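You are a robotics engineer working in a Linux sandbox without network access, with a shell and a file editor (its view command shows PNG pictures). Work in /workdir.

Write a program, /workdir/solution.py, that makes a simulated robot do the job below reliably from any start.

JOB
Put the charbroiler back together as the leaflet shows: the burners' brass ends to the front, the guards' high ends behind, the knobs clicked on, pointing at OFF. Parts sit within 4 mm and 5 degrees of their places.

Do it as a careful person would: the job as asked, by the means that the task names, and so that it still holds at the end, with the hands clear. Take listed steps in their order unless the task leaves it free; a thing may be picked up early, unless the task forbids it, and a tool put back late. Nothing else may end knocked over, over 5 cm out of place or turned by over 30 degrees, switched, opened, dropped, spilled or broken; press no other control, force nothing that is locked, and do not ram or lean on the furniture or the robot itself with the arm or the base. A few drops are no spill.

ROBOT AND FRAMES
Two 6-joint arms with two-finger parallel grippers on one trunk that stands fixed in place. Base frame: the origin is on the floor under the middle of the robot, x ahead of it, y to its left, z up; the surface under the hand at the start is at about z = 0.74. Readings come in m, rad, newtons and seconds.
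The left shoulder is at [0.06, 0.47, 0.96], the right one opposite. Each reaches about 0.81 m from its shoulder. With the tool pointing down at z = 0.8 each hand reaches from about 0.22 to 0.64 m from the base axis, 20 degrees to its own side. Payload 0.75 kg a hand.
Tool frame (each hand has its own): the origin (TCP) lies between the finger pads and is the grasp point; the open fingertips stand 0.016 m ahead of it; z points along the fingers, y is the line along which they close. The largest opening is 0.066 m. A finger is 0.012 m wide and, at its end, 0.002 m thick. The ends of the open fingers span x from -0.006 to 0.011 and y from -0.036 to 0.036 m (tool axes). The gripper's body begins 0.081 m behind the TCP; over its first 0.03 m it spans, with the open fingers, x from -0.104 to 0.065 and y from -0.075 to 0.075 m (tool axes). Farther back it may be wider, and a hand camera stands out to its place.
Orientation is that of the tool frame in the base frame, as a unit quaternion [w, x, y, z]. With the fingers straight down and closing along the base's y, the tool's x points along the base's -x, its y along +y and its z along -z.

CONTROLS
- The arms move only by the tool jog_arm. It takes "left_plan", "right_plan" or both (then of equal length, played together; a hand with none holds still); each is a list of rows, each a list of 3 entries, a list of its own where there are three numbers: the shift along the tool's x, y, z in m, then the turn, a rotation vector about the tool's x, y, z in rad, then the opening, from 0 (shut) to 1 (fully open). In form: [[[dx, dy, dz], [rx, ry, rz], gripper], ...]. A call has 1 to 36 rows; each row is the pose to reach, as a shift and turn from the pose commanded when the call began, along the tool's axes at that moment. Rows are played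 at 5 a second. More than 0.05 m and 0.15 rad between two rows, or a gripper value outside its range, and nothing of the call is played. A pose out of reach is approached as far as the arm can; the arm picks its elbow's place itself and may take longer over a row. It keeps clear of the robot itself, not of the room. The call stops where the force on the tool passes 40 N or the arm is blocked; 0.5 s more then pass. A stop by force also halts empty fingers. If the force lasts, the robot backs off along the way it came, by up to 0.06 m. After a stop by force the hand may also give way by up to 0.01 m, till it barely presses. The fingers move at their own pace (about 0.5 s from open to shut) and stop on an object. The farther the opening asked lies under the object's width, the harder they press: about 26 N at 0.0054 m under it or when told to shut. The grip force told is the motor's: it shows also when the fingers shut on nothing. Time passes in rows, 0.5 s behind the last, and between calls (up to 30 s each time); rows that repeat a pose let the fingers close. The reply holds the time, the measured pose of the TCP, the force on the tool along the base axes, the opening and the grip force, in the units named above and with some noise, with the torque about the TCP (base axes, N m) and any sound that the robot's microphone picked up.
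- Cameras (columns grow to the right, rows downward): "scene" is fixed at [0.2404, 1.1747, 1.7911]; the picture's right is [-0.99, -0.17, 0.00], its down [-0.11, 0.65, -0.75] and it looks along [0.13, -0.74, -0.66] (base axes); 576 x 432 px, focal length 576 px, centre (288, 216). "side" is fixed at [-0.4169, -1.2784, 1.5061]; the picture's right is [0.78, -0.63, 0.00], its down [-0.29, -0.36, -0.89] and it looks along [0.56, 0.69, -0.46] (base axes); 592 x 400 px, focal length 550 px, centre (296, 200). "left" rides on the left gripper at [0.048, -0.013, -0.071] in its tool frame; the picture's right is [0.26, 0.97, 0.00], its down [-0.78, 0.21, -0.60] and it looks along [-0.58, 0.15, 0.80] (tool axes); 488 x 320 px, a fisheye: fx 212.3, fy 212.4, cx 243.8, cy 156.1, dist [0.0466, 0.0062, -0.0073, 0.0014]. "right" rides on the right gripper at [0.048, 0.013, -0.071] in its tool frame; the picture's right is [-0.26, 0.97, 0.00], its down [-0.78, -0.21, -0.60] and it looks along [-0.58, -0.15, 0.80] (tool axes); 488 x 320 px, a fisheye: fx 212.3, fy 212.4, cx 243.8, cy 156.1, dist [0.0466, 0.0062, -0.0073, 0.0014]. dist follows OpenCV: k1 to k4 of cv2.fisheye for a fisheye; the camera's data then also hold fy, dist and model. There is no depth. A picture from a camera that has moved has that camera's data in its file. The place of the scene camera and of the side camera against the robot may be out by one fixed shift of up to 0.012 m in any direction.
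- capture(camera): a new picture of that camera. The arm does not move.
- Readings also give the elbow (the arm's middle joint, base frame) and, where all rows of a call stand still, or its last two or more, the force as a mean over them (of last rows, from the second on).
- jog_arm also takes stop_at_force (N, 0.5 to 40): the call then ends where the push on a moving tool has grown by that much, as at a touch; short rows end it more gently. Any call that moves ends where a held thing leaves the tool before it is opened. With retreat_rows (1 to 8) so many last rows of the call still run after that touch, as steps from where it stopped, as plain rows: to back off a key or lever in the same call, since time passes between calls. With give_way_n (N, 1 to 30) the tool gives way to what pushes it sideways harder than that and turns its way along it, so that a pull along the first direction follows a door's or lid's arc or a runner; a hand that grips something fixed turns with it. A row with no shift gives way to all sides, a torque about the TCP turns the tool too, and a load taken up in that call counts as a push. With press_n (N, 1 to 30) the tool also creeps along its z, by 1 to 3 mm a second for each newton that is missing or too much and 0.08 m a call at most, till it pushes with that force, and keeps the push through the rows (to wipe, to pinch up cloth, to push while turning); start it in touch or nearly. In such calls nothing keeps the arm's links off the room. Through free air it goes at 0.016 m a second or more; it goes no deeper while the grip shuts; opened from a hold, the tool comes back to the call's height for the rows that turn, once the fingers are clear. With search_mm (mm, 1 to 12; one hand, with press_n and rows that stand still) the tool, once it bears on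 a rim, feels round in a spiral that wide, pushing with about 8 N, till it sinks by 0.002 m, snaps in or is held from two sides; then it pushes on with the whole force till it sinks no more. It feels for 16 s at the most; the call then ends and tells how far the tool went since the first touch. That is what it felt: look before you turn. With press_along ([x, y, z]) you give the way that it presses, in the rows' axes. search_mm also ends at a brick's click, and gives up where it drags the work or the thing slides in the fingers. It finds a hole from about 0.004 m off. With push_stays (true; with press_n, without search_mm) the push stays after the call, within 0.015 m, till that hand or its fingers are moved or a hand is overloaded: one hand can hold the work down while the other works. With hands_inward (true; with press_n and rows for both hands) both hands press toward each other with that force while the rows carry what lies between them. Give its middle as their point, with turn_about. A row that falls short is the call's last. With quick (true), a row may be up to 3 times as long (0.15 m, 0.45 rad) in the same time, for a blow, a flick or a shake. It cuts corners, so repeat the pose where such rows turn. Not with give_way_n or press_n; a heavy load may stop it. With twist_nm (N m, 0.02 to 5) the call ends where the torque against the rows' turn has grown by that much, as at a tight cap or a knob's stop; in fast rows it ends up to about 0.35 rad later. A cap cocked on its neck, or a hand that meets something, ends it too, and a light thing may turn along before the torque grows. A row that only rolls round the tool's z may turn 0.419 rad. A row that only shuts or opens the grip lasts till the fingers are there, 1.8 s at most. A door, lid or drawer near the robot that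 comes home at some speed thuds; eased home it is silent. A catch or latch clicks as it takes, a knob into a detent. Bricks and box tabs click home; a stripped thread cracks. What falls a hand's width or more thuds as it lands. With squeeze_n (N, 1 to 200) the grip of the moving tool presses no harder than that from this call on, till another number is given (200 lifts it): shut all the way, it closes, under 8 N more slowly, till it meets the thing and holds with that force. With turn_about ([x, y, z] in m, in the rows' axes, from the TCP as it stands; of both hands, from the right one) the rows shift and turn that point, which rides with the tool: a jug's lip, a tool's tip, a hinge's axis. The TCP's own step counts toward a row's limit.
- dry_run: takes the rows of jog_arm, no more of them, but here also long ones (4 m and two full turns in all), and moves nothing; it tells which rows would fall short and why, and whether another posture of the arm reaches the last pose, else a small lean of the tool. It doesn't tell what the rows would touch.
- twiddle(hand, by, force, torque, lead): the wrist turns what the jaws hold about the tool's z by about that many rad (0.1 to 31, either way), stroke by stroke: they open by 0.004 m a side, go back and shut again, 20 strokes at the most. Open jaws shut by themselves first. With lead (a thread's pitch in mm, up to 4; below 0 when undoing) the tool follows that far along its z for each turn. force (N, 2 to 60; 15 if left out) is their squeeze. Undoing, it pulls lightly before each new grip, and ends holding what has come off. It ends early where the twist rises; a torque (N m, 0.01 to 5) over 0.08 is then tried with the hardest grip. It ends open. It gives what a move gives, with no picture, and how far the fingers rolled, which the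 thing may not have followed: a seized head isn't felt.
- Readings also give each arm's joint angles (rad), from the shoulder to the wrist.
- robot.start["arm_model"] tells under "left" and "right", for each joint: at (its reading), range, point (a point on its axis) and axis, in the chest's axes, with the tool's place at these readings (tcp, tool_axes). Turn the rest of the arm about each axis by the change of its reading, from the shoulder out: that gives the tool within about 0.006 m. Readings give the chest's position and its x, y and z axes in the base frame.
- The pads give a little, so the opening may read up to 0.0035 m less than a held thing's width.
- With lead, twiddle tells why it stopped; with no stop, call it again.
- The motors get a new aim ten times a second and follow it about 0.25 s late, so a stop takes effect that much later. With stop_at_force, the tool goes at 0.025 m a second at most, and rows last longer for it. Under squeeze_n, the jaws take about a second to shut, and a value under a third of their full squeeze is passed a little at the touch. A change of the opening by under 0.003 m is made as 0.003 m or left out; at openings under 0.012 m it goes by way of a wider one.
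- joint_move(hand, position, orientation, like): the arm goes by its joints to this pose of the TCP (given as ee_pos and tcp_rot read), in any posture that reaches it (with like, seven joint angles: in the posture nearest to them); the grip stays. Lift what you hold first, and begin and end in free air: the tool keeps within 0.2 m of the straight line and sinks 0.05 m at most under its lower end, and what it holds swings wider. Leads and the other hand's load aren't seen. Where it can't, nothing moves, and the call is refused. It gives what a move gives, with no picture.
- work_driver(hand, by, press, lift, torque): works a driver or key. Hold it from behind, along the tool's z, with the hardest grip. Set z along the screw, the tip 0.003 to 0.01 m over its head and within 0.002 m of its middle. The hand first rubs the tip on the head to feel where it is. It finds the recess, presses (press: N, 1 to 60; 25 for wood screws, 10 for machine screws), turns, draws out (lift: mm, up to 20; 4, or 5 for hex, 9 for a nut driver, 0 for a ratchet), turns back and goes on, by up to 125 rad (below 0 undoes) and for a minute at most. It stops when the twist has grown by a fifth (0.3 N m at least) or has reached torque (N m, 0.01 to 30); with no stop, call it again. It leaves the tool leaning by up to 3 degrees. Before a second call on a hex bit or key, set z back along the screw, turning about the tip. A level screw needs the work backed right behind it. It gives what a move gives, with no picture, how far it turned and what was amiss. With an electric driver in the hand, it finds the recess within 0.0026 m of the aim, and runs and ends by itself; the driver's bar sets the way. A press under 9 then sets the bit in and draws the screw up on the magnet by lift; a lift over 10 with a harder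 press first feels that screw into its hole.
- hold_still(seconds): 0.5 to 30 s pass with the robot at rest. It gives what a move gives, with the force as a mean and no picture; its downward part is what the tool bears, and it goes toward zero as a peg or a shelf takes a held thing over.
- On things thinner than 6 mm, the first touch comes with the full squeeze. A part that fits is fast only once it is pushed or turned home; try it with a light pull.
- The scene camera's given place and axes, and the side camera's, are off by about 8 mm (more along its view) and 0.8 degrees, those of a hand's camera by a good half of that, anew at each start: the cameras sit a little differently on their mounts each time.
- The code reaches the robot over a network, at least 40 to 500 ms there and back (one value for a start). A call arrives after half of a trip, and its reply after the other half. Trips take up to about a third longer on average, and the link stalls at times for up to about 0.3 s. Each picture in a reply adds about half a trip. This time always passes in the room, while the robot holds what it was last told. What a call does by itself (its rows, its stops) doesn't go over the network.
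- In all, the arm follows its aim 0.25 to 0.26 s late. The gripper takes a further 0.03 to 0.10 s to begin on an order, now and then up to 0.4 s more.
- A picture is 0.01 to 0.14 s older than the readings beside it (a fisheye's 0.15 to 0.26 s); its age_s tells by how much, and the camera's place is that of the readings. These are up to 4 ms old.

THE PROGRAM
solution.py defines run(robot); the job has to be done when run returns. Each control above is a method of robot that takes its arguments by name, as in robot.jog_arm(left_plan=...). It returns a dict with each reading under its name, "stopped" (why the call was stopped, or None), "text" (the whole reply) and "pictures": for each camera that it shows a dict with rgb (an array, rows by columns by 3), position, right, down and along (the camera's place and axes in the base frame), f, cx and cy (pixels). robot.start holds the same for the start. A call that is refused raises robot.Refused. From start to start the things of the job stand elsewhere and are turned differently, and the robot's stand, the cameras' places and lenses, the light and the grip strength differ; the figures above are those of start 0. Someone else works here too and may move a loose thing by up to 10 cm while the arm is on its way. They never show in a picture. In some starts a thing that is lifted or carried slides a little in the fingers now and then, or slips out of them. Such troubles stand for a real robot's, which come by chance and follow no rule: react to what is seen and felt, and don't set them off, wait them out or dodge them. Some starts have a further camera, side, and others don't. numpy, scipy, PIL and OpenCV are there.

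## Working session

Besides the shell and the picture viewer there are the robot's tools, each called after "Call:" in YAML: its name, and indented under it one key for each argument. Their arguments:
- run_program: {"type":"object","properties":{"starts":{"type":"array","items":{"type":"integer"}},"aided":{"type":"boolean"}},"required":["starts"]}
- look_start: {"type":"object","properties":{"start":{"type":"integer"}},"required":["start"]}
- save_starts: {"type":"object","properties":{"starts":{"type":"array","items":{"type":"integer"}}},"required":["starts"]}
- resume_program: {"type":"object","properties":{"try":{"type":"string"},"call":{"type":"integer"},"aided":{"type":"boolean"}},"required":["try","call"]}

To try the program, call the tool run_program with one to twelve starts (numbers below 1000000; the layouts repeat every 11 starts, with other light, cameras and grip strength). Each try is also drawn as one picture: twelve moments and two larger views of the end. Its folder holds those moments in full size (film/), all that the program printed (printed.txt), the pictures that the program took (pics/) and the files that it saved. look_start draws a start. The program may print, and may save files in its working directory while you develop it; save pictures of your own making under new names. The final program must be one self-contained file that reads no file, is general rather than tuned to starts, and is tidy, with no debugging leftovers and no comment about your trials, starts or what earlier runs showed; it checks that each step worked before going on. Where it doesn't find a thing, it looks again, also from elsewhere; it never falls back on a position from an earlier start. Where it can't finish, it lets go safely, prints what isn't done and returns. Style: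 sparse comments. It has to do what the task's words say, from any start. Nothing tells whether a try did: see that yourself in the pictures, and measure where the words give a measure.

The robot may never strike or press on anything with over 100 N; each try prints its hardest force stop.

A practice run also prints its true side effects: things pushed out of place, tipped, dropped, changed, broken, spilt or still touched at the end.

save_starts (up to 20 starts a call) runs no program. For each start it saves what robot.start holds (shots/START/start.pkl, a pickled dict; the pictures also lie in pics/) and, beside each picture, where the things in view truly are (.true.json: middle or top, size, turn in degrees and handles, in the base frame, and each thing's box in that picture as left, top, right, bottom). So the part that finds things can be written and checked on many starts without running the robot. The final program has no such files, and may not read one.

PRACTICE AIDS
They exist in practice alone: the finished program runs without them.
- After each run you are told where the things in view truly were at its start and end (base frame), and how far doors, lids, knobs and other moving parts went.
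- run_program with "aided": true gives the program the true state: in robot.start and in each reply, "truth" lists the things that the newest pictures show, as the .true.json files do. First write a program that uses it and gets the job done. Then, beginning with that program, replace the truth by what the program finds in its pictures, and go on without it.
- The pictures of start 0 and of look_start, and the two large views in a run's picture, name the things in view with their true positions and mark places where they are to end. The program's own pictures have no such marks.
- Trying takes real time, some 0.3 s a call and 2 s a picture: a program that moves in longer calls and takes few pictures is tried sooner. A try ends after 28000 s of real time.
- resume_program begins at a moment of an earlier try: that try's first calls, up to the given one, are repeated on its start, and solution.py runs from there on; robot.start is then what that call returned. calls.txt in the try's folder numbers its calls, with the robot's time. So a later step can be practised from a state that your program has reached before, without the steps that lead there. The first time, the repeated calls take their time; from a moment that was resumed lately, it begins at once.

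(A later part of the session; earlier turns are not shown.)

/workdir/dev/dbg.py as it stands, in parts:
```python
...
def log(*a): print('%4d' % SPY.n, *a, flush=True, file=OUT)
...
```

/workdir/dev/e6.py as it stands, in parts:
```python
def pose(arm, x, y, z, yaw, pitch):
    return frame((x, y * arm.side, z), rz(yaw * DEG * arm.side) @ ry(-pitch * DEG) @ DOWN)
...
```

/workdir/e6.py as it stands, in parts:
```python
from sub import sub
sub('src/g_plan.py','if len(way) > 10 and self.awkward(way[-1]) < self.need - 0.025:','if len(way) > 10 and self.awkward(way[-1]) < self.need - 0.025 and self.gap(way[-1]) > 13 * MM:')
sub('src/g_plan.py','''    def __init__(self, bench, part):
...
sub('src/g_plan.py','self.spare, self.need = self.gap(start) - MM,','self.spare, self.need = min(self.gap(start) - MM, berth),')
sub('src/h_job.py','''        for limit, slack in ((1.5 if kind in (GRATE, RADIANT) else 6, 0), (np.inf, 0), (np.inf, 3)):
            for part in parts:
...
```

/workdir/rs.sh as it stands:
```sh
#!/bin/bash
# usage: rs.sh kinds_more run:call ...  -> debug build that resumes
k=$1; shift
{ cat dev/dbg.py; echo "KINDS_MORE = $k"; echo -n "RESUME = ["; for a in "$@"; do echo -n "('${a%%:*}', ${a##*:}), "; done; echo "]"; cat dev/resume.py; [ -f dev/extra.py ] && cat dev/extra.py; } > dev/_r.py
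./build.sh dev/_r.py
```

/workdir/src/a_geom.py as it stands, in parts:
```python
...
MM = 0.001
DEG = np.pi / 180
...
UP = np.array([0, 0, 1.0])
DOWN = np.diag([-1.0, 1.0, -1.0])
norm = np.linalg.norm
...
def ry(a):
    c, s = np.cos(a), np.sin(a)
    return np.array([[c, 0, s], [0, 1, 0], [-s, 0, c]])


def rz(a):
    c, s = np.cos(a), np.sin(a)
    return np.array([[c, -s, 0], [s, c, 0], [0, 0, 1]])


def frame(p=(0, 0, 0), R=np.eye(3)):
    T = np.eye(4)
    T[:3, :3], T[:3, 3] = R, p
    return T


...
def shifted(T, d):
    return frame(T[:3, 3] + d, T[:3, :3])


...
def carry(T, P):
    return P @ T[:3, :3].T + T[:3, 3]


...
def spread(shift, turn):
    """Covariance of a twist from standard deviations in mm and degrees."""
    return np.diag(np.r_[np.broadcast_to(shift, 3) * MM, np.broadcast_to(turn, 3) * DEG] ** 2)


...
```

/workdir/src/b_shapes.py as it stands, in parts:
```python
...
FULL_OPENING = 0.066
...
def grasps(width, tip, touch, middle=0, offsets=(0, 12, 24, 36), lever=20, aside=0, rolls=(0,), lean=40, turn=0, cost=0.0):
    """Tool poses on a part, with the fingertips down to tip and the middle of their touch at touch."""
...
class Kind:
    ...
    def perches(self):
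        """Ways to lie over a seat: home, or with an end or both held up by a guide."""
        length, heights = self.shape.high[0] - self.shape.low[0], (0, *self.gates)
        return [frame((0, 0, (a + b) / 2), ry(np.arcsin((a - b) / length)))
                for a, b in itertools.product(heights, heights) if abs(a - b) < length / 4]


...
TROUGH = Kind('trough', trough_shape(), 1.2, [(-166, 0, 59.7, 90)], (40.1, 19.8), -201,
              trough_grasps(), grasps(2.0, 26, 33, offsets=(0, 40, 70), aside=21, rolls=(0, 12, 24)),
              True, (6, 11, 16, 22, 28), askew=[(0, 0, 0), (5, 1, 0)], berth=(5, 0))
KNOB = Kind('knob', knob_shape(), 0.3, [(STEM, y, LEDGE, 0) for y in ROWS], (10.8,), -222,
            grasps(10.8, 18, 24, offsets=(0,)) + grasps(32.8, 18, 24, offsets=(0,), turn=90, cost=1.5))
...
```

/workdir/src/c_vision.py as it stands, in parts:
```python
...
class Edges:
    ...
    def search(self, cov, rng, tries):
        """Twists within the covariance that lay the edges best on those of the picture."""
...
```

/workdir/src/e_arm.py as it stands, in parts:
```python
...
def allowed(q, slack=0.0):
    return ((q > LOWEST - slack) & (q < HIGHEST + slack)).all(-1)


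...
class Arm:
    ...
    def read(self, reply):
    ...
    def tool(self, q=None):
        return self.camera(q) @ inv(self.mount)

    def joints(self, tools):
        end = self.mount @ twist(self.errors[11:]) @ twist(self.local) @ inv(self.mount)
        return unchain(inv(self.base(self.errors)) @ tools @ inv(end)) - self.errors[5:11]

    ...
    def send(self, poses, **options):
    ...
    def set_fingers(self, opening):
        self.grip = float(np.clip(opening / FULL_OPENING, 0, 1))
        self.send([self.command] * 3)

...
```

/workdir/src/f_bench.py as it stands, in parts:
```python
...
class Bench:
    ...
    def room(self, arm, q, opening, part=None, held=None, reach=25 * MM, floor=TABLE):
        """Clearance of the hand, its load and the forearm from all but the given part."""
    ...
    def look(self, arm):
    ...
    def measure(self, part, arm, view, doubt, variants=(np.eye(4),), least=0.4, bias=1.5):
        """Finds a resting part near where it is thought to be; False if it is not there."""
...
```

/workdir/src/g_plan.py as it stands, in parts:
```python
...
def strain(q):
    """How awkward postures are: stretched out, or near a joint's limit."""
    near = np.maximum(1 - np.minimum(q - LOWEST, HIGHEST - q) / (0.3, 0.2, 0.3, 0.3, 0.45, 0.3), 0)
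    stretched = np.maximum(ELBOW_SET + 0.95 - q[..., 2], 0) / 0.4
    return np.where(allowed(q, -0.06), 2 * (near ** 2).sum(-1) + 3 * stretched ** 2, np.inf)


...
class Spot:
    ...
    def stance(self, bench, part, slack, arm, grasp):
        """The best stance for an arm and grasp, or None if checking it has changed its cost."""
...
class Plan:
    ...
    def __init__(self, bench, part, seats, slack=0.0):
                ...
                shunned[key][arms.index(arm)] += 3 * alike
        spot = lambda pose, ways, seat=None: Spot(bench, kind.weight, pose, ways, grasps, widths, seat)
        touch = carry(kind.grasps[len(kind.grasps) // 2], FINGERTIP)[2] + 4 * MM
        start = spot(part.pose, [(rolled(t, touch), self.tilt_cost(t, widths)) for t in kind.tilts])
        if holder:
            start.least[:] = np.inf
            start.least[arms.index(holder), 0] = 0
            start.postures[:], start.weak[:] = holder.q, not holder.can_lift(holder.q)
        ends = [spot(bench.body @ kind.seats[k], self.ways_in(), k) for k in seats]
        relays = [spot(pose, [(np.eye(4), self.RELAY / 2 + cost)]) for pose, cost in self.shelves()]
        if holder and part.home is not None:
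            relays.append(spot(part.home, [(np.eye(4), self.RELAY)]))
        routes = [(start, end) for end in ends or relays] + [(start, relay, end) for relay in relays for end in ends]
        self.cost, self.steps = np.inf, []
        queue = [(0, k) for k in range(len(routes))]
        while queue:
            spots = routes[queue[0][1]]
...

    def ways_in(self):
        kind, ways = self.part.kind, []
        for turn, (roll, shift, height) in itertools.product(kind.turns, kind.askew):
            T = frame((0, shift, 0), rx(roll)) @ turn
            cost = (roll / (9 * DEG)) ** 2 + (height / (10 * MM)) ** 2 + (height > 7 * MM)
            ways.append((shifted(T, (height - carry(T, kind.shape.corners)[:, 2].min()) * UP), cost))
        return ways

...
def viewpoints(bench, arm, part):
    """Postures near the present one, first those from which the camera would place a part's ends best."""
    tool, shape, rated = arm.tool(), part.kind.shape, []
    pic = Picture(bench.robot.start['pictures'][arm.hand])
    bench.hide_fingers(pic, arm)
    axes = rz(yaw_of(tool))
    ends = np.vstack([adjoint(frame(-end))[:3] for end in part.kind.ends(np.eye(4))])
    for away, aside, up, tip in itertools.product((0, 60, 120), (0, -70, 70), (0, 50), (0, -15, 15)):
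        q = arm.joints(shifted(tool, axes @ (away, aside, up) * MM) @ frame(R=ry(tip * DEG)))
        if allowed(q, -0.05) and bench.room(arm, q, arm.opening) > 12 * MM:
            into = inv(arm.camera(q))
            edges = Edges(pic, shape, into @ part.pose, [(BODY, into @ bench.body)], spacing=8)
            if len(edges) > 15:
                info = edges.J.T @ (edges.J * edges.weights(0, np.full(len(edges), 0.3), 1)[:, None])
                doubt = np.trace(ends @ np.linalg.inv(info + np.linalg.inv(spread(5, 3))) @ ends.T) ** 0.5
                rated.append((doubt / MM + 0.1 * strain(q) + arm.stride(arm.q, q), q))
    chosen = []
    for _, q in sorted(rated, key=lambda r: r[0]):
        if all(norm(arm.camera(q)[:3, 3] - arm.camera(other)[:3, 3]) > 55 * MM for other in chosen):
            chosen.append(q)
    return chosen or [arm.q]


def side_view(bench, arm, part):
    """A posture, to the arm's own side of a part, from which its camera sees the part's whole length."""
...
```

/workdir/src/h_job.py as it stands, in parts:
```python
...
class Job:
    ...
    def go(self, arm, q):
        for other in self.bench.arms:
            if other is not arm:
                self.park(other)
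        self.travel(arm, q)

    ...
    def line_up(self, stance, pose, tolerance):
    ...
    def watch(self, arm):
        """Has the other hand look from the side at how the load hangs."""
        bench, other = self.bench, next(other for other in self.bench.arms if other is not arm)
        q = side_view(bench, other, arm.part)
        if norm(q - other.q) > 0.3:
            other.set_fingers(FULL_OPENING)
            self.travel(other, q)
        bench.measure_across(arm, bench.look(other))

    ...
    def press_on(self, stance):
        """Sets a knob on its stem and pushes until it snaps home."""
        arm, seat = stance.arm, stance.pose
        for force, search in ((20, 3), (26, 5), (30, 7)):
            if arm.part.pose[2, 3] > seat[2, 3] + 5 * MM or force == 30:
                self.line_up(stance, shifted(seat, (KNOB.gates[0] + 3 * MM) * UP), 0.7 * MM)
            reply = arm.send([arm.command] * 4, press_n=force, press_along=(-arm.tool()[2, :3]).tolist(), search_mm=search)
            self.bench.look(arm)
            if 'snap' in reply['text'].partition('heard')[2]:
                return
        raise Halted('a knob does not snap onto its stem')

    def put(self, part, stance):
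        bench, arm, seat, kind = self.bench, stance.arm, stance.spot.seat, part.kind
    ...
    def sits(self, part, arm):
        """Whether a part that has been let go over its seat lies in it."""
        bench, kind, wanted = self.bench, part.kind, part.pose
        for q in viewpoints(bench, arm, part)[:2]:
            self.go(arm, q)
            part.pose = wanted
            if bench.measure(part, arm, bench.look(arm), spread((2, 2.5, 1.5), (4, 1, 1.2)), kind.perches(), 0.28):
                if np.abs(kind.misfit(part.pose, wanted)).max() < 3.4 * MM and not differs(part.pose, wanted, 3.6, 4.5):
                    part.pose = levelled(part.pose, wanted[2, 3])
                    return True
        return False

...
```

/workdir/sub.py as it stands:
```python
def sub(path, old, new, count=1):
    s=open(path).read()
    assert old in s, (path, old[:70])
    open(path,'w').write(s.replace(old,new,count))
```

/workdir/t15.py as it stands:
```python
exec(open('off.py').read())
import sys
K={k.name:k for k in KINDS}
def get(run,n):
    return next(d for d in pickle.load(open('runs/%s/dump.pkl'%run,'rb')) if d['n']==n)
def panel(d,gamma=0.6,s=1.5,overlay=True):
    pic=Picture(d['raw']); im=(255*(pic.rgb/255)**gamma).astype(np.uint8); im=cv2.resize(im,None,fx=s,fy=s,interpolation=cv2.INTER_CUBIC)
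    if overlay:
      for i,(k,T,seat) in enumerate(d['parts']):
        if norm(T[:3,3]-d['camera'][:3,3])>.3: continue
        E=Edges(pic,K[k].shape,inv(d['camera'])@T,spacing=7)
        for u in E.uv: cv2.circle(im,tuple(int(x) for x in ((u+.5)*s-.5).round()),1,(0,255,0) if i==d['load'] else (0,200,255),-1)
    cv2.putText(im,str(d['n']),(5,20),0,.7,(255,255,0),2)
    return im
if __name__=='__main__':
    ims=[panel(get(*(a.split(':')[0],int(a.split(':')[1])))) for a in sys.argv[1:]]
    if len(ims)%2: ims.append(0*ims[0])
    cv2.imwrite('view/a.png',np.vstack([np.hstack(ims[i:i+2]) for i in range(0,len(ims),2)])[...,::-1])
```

```bash
cd /workdir && cat > t54.py <<'E'
import re,glob,sys
for f in sorted(glob.glob('runs/0[23]*/log.txt')):
    if f[5:8]<sys.argv[1]: continue
    out=[];cur=None;last=''
    for l in open(f):
        if 'PLAN knob' in l and l.count('|')==0 and 'seat None' not in l:
            m=re.search(r'seat (\d) (\w) p(\S+) r\S+ o\S+ w(\d+)',l); out.append(' | %s%s p%s w%s:'%(m[2],m[1],m[3],m[4]))
        elif 'first touch' in l or ('!! jog_arm' in l and out and 'snap' in l):
            m=re.search(r'x(\S+) y(\S+),',last)
            out.append(('S' if 'snap' in l else 'b' if 'sank' in l else 'n')+('F' if 'passed its limit' in l else ''))
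        elif '| x' in l: last=l
    if out: print(f[5:16],''.join(out))
E
python3 t54.py 026
```

```text
026_start34  | r0 p0 w11:S | r2 p-0 w11:S | r1 p-0 w11:S
028_start36  | r0 p8 w11:nS | r2 p0 w11:S | r1 p30 w11:S
028_start37  | r0 p7 w11:S | r2 p-9 w11:nS | r1 p24 w11:S
028_start39  | r0 p9 w11:nS | r2 p-0 w11:S | l1 p-0 w11:S
029_start42  | r0 p16 w11:S | r2 p-0 w11:S | l1 p-9 w11:S
029_start44  | r0 p-0 w11:S | r1 p-1 w11:S | r2 p0 w11:S
029_start45  | r0 p-1 w11:S | r2 p8 w11:nS | r1 p-8 w11:S
029_start49  | r0 p9 w11:S | r2 p-2 w11:S | r1 p32 w33:nS
030_start35  | r0 p9 w11:S | r2 p-8 w11:S | r1 p23 w33:nS
030_start41  | r0 p8 w11:S | r2 p-8 w11:nS | r1 p-48 w33:
030_start46  | r0 p9 w11:S | r2 p0 w11:S | l1 p-0 w11:bS
030_start48  | r0 p7 w11:S | r2 p-9 w11:S | r1 p24 w11:S
031_start43  | r0 p-0 w11:S | r2 p-0 w11:S | r1 p32 w11:bS
031_start50  | r0 p8 w11:nnS | r2 p-0 w11:S | l1 p-1 w11:nS
031_start51  | r0 p8 w11:S | r1 p-0 w11:S | r2 p0 w11:S
031_start53  | r0 p17 w11:S | r2 p1 w11:S | l1 p-9 w11:bS
031_start54  | r0 p0 w11:S | r2 p8 w11:S | r1 p-40 w11:nnS | l1 p0 w11:S
035_start55  | r0 p-1 w11:S | r1 p-0 w11:nS | r2 p-0 w11:S
035_start56  | r0 p1 w11:S | r2 p16 w11:S | r1 p-8 w11:S
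035_start57  | r0 p9 w11:S | r2 p-0 w11:nS | l1 p1 w11:S
035_start58  | r0 p9 w11:S | r2 p0 w11:S | r1 p32 w11:nS
035_start59  | r0 p7 w11:S | r2 p-0 w11:S | r1 p-17 w11:S
035_start60  | r0 p0 w11:S | r2 p-2 w11:S | r1 p32 w33:nnb | r1 p39 w33:nnSF
035_start61  | r0 p9 w11:S | r2 p-0 w11:S | l1 p-0 w11:S
035_start62  | r0 p9 w11:S | r1 p0 w11:nS | r2 p0 w11:S
```

```bash
cd /workdir && cat > e7.py <<'E'
from sub import sub
s=open('src/g_plan.py').read()
a=s.index('    chosen = []\n    for _, q in sorted(rated')
new='''    return spaced(arm, rated)


def side_views(bench, arm, part, yaws, leans, distances):
    """Postures from which the camera sees a part's whole length from the side. Earlier values are preferred."""
    target, rated = carry(part.pose, (part.kind.shape.low + part.kind.shape.high) / 2), []
    for (i, yaw), (j, lean), (k, distance) in itertools.product(*map(enumerate, (yaws, leans, distances))):
        turn = rz(yaw * arm.side * DEG)
        R = turn @ ry(-lean * DEG) @ DOWN
        camera = target + distance * turn @ ry(-(lean + 12) * DEG) @ UP
        q = arm.joints(frame(camera - R @ arm.mount[:3, 3], R))
        if allowed(q) and bench.room(arm, q, FULL_OPENING) > 20 * MM:
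            rated.append((strain(q) + 0.5 * i + j + 0.6 * k, q))
    return spaced(arm, rated)


def spaced(arm, rated):
    chosen = []
    for _, q in sorted(rated, key=lambda r: r[0]):
        if all(norm(arm.camera(q)[:3, 3] - arm.camera(other)[:3, 3]) > 55 * MM for other in chosen):
            chosen.append(q)
    return chosen or [arm.q]
'''
open('src/g_plan.py','w').write(s[:a]+new)
sub('src/h_job.py','q = side_view(bench, other, arm.part)','q = side_views(bench, other, arm.part, (-90, -75, -60), (43, 33), (0.35, 0.41))[0]')
sub('src/h_job.py','''        for q in viewpoints(bench, arm, part)[:2]:
            self.go(arm, q)
            part.pose = wanted
''','''        if kind is TROUGH:
            arm.set_fingers(FULL_OPENING)
            postures = side_views(bench, arm, part, (0, -20, 20), (33, 23), (0.2, 0.25))
        else:
            postures = viewpoints(bench, arm, part)
        for q in postures[:2]:
            self.go(arm, q)
            part.pose = wanted
''')
sub('src/g_plan.py','''        ends = [spot(bench.body @ kind.seats[k], self.ways_in(), k) for k in seats]''','''        ends = [spot(bench.body @ kind.seats[k], self.ways_in(grasps), k) for k in seats]''')
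sub('src/g_plan.py','''    def ways_in(self):
        kind, ways = self.part.kind, []
''','''    def ways_in(self, grasps):
        """Ways to lie over a seat when let go. A knob is best pushed on by an upright hand."""
        kind, ways = self.part.kind, []
''')
sub('src/g_plan.py','''(height / (10 * MM)) ** 2 + (height > 7 * MM)
''','''(height / (10 * MM)) ** 2 + (height > 7 * MM) + (kind is KNOB) * 16 * grasps[:, 2, 0] ** 2
''')
sub('src/h_job.py','''        arm, seat = stance.arm, stance.pose
        for force, search in ((20, 3), (26, 5), (30, 7)):
            if arm.part.pose[2, 3] > seat[2, 3] + 5 * MM or force == 30:
                self.line_up(stance, shifted(seat, (KNOB.gates[0] + 3 * MM) * UP), 0.7 * MM)
            reply = arm.send([arm.command] * 4, press_n=force, press_along=(-arm.tool()[2, :3]).tolist(), search_mm=search)
            self.bench.look(arm)
            if 'snap' in reply['text'].partition('heard')[2]:
                return
''','''        arm, seat = stance.arm, stance.pose
        for search in (3, 5, 5):
            self.line_up(stance, shifted(seat, (KNOB.gates[0] + 3 * MM) * UP), 0.7 * MM)
            for force in (21, 28):
                reply = arm.send([arm.command] * 4, press_n=force, press_along=(-arm.tool()[2, :3]).tolist(), search_mm=search)
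                self.bench.look(arm)
                if 'snap' in reply['text'].partition('heard')[2]:
                    return
                if arm.part.pose[2, 3] > seat[2, 3] + 5 * MM:
                    break
''')
E
PYTHONPATH=. python3 e7.py; cat > dev/extra.py <<'E'


def _install(job, kind):
    B = job.bench; part = next(p for p in B.parts if p.kind is TROUGH); wanted = B.body @ TROUGH.seats[0]
    for arm in sorted(B.arms, key=lambda a: norm(a.tool()[:3, 3] - wanted[:3, 3])):
        arm.set_fingers(FULL_OPENING); part.pose = wanted
        qs = side_views(B, arm, part, (0, -20, 20), (33, 23), (0.2, 0.25)); log('views', arm.hand, len(qs))
        for q in qs[:3]:
            job.go(arm, q); part.pose = wanted
            B.measure(part, arm, B.look(arm), spread((2, 2.5, 1.5), (4, 1, 1.2)), TROUGH.perches(), 0.28)
        part.pose = wanted
    return False
Job.install = _install
E
./rs.sh 1 035_start56:945 035_start56:821 031_start51:914 031_start54:814 031_start43:895
```

```text
2446 solution.py
```

Call:
resume_program:
  try: "035_start56"
  call: 945
  aided: true

```text
start 56: the program ran to its end; ended at 1875 s after 15 calls; force stops 0; side effects: none; picture: runs/036_start56/film.png
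truly, at the start (base frame, m): tube burner middle [0.245, 0.263, 0.752], turned 27.0 degrees; flame radiant middle [0.474, 0.268, 0.753], turned -2.0 degrees; tube burner middle [0.343, 0.282, 0.752], turned -4.0 degrees; flame radiant middle [0.598, 0.252, 0.753], turned -4.0 degrees; tube burner middle [0.412, 0.251, 0.752], turned -1.0 degrees; flame radiant middle [0.678, 0.281, 0.753], turned 0.0 degrees; cast iron grate middle [0.263, -0.385, 0.752], turned 16.0 degrees; cast iron grate middle [0.374, -0.42, 0.752], turned -1.0 degrees; cast iron grate middle [0.467, -0.388, 0.752], turned 8.0 degrees; cast iron grate middle [0.573, -0.449, 0.752], turned 4.0 degrees; cast iron grate middle [0.698, -0.442, 0.752], turned 14.0 degrees; splash guard middle [0.441, 0.417, 0.781], turned -91.0 degrees; splash guard middle [0.367, 0.533, 0.781], turned -91.0 degrees; grease trough middle [0.626, -0.686, 0.76], turned -145.0 degrees; gas knob middle [0.267, -0.552, 0.755], turned -175.0 degrees; gas knob middle [0.35, -0.628, 0.755], turned -92.0 degrees
truly, at the end (base frame, m): tube burner middle [0.521, -0.07, 0.802], turned -91.0 degrees; flame radiant middle [0.519, 0.029, 0.835], turned 90.0 degrees; tube burner middle [0.521, -0.169, 0.802], turned -90.0 degrees; flame radiant middle [0.52, -0.169, 0.835], turned -90.0 degrees; tube burner middle [0.519, 0.03, 0.802], turned -91.0 degrees; flame radiant middle [0.521, -0.071, 0.835], turned -90.0 degrees; cast iron grate middle [0.519, -0.19, 0.868], turned 90.0 degrees; cast iron grate middle [0.52, 0.05, 0.868], turned -90.0 degrees; cast iron grate middle [0.521, -0.131, 0.868], turned -90.0 degrees; cast iron grate middle [0.521, -0.009, 0.868], turned 90.0 degrees; cast iron grate middle [0.52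, -0.07, 0.868], turned 90.0 degrees; splash guard middle [0.52, 0.089, 0.927], turned -90.0 degrees; splash guard middle [0.521, -0.229, 0.927], turned -90.0 degrees; grease trough middle [0.354, -0.082, 0.83], turned -90.0 degrees; gas knob middle [0.267, -0.552, 0.755], turned -175.0 degrees; gas knob middle [0.35, -0.628, 0.755], turned -92.0 degrees
seated 335210 calls 15 sim 1874 cpu 15
```

Call:
resume_program:
  try: "031_start51"
  call: 914
  aided: true

```text
start 51: the program ran to its end; ended at 1898 s after 11 calls; force stops 0; side effects: none; picture: runs/037_start51/film.png
truly, at the start (base frame, m): tube burner middle [0.243, 0.202, 0.752], turned -1.0 degrees; flame radiant middle [0.525, 0.209, 0.753], turned 3.0 degrees; tube burner middle [0.397, 0.243, 0.752], turned 0.0 degrees; flame radiant middle [0.611, 0.183, 0.753], turned 5.0 degrees; tube burner middle [0.448, 0.224, 0.752], turned -5.0 degrees; flame radiant middle [0.702, 0.22, 0.753], turned -1.0 degrees; cast iron grate middle [0.33, -0.451, 0.752], turned 11.0 degrees; cast iron grate middle [0.433, -0.432, 0.752], turned 2.0 degrees; cast iron grate middle [0.514, -0.468, 0.752], turned -2.0 degrees; cast iron grate middle [0.62, -0.445, 0.752], turned -4.0 degrees; cast iron grate middle [0.769, -0.457, 0.752], turned -9.0 degrees; splash guard middle [0.568, 0.373, 0.781], turned -84.0 degrees; splash guard middle [0.467, 0.457, 0.781], turned -85.0 degrees; grease trough middle [0.588, -0.708, 0.76], turned -94.0 degrees; gas knob middle [0.283, -0.617, 0.755], turned 109.0 degrees; gas knob middle [0.423, -0.626, 0.755], turned -123.0 degrees
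truly, at the end (base frame, m): tube burner middle [0.569, -0.219, 0.802], turned -90.0 degrees; flame radiant middle [0.571, -0.219, 0.835], turned -90.0 degrees; tube burner middle [0.569, -0.021, 0.802], turned -90.0 degrees; flame radiant middle [0.57, -0.021, 0.835], turned -90.0 degrees; tube burner middle [0.569, -0.12, 0.802], turned -90.0 degrees; flame radiant middle [0.57, -0.119, 0.835], turned -90.0 degrees; cast iron grate middle [0.571, -0.241, 0.868], turned -90.0 degrees; cast iron grate middle [0.57, 0.001, 0.868], turned -90.0 degrees; cast iron grate middle [0.571, -0.18, 0.868], turned 90.0 degrees; cast iron grate middle [0.57, -0.059, 0.868], turned -90.0 degrees; cast iron grate middle [0.57, -0.12, 0.868], turned -90.0 degrees; splash guard middle [0.57, 0.039, 0.927], turned -90.0 degrees; splash guard middle [0.571, -0.279, 0.927], turned -90.0 degrees; grease trough middle [0.404, -0.121, 0.82], turned -90.0 degrees; gas knob middle [0.283, -0.617, 0.755], turned 109.0 degrees; gas knob middle [0.423, -0.626, 0.755], turned -123.0 degrees
seated 335200 calls 11 sim 1898 cpu 12
```

```bash
cd /workdir && for r in $(ls runs | tail -2); do echo $r; cut -c1-150 runs/$r/log.txt; done
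```

```text
036_start56
   0 RESUME 035_start56 945
   1 views right 6
   3 look body n833 s0.57 dtool [ 0.1 -0.3 -0.1  0.1 -0.   0.1]
   3 measure trough True n383 s0.44 d [-0.8  2.3 10.9  0.5  5.7 -0.2] true-mine [-12.8  -3.   -0.5] yaw 0.2
   5 look body n833 s0.63 dtool [ 0.2  0.3 -0.2 -0.  -0.1 -0.1]
   5 measure trough True n325 s0.48 d [-0.7  2.3 10.4  3.1  5.8 -0. ] true-mine [-12.8  -2.    0. ] yaw -0.1
   7 look body n852 s0.61 dtool [ 0.1 -0.1  0.   0.1  0.   0. ]
   7 measure trough True n452 s0.41 d [-0.2 -0.1  9.5 -2.5  6.1 -0.4] true-mine [-13.4  -1.7   1. ] yaw 0.6
   8 views left 4
  11 look body n765 s0.69 dtool [ 0.1  0.3 -0.1 -0.  -0.   0.1]
  11 measure trough True n364 s0.48 d [-0.6  2.8 10.   2.1  6.4 -0.5] true-mine [-13.1  -3.    0.4] yaw 0.5
  13 look body n805 s0.65 dtool [-0.1 -0.3 -0.   0.  -0.   0. ]
  13 measure trough True n340 s0.55 d [-3.3 -0.6  9.2 -2.5  6.5 -0.6] true-mine [-10.5  -1.2   1.3] yaw 0.8
  15 look body n835 s0.68 dtool [-0.1  0.2 -0.  -0.1 -0.   0. ]
  15 measure trough True n432 s0.46 d [ 2.2  1.5 10.  -1.2  5.8 -0.2] true-mine [-15.7  -2.8   0.4] yaw 0.3
  15 END sim 1874 s cpu 15 s
037_start51
   0 RESUME 031_start51 914
   1 views right 6
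   3 look body n824 s0.68 dtool [ 0.  -0.1  0.  -0.  -0.  -0. ]
   3 measure trough True n466 s0.67 d [-2.  -2.7 -1.7 -1.5  0.5 -0.4] true-mine [0.3 1.7 2. ] yaw 0.4
   5 look body n881 s0.68 dtool [ 0.1  0.2 -0.4 -0.  -0.1 -0.1]
   5 measure trough True n367 s0.68 d [-0.6 -2.  -1.5 -1.5 -0.2 -0.1] true-mine [-0.9  1.   1.8] yaw 0.1
   7 look body n843 s0.68 dtool [ 0.2 -0.1 -0.4  0.  -0.  -0. ]
   7 measure trough True n428 s0.63 d [-1.1 -0.8 -1.1  0.3  0.4 -0.1] true-mine [-0.6  0.4  1.4] yaw 0.1
   8 views left 1
  11 look body n867 s0.57 dtool [ 0.2  0.2 -0.2 -0.1 -0.   0.1]
  11 measure trough True n359 s0.58 d [-1.8 -2.6 -1.8 -3.   0.7 -0.5] true-mine [-0.   1.   2.1] yaw 0.5
  11 END sim 1898 s cpu 12 s
```

```bash
cd /workdir && python3 t15.py 036_start56:3 036_start56:13 037_start51:3 037_start51:5
```

```text
(no output)
```

View /workdir/view/a.png

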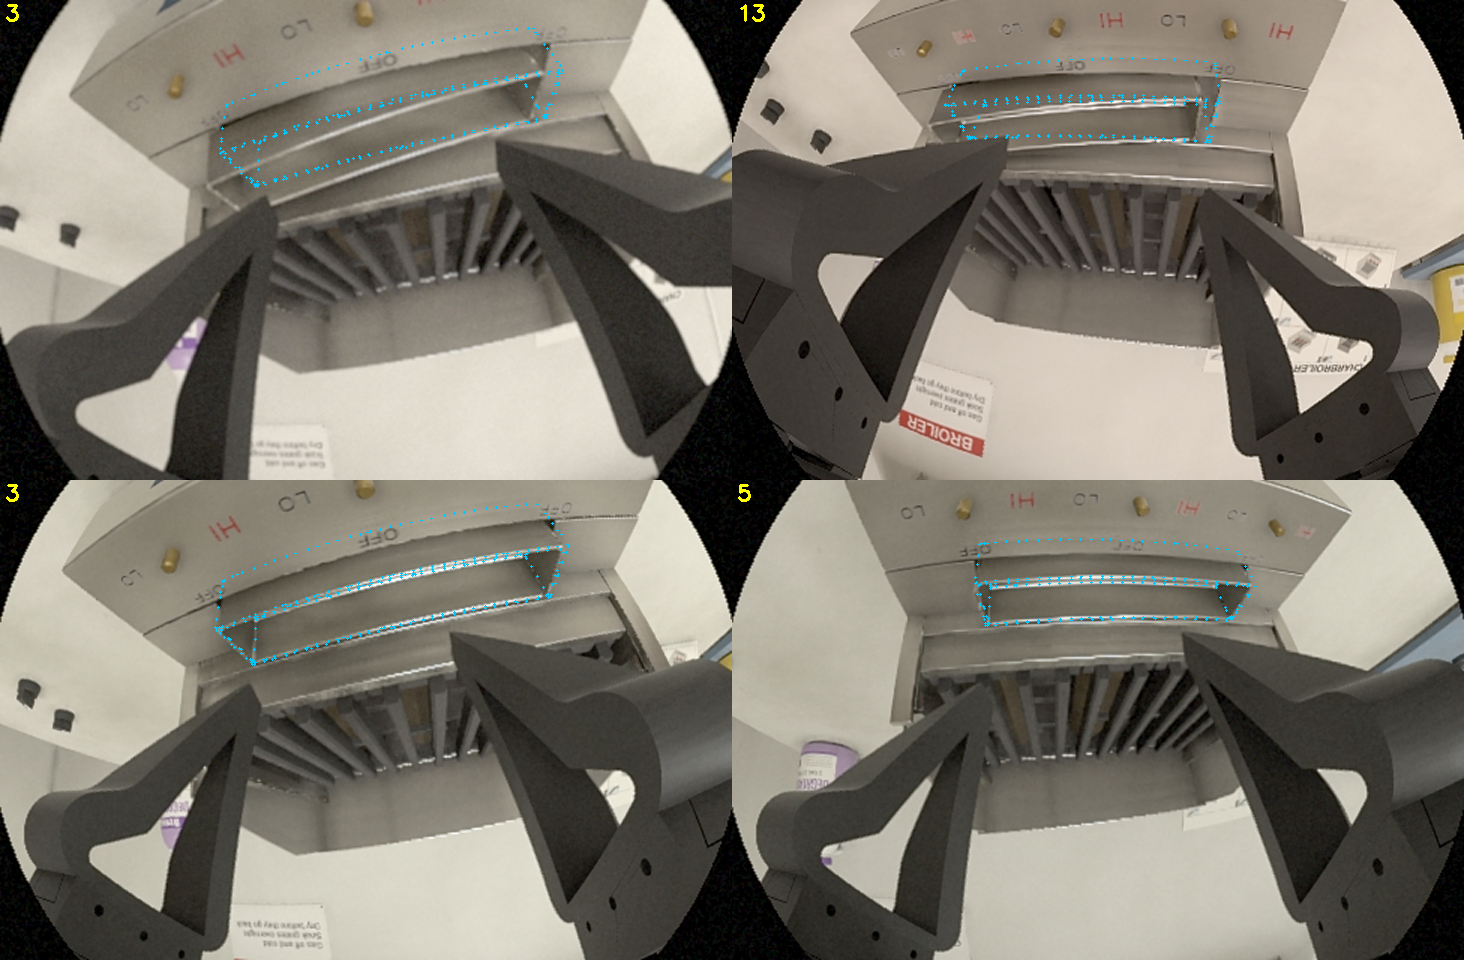

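```bash
cd /workdir && ls && ls dev && wc -l src/* && cat build.sh
```

```text
arm1.py
ba0.pkl
ba0.py
ba1.pkl
ba1.py
ba2.pkl
ba2.py
ba3.pkl
ba3.py
build.sh
cal.pkl
cam.py
dev
e1.py
e2.py
e3.py
e4.py
e5.py
e6.py
e7.py
fba.pkl
fba.py
gen1.py
gen2.py
lag.py
lg.sh
loads.sh
lr.sh
lt.sh
mont.py
o1.txt
o2.txt
off.py
pics
rs.sh
runs
scan.py
shots
solution.py
src
src_bak032
start0
sub.py
t.py
t1.py
t10.py
t11.py
t12.py
t13.py
t14.py
t15.py
t16.py
t17.py
t18.py
t19.py
t2.py
t20.py
t21.py
t22.py
t23.py
t24.py
t25.py
t26.py
t27.py
t28.py
t29.py
t3.py
t30.py
t31.py
t32.py
t33.py
t34.py
t35.py
t36.py
t37.py
t38.py
t39.py
t4.py
t40.py
t41.py
t42.py
t43.py
t44.py
t45.py
t46.py
t47.py
t48.py
t49.py
t5.py
t50.py
t51.py
t52.py
t53.py
t54.py
t6.py
t7.py
t8.py
t9.py
view
zoom.py
_r.py
dbg.py
e1.py
e2.py
e3.py
e4.py
e5.py
e6.py
e7.py
e8.py
extra.py
finger_p.py
only.py
resume.py
shapes_p.py
xkin.py
xlib.py
   174 src/a_geom.py
   187 src/b_shapes.py
   215 src/c_vision.py
   101 src/d_search.py
   335 src/e_arm.py
   325 src/f_bench.py
   413 src/g_plan.py
   498 src/h_job.py
  2248 total
#!/bin/bash
# usage: build.sh [extra files appended for experiments]
cd /workdir; cat src/*.py "$@" > solution.py; python -c "import ast;ast.parse(open('solution.py').read())"; wc -l solution.py
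```

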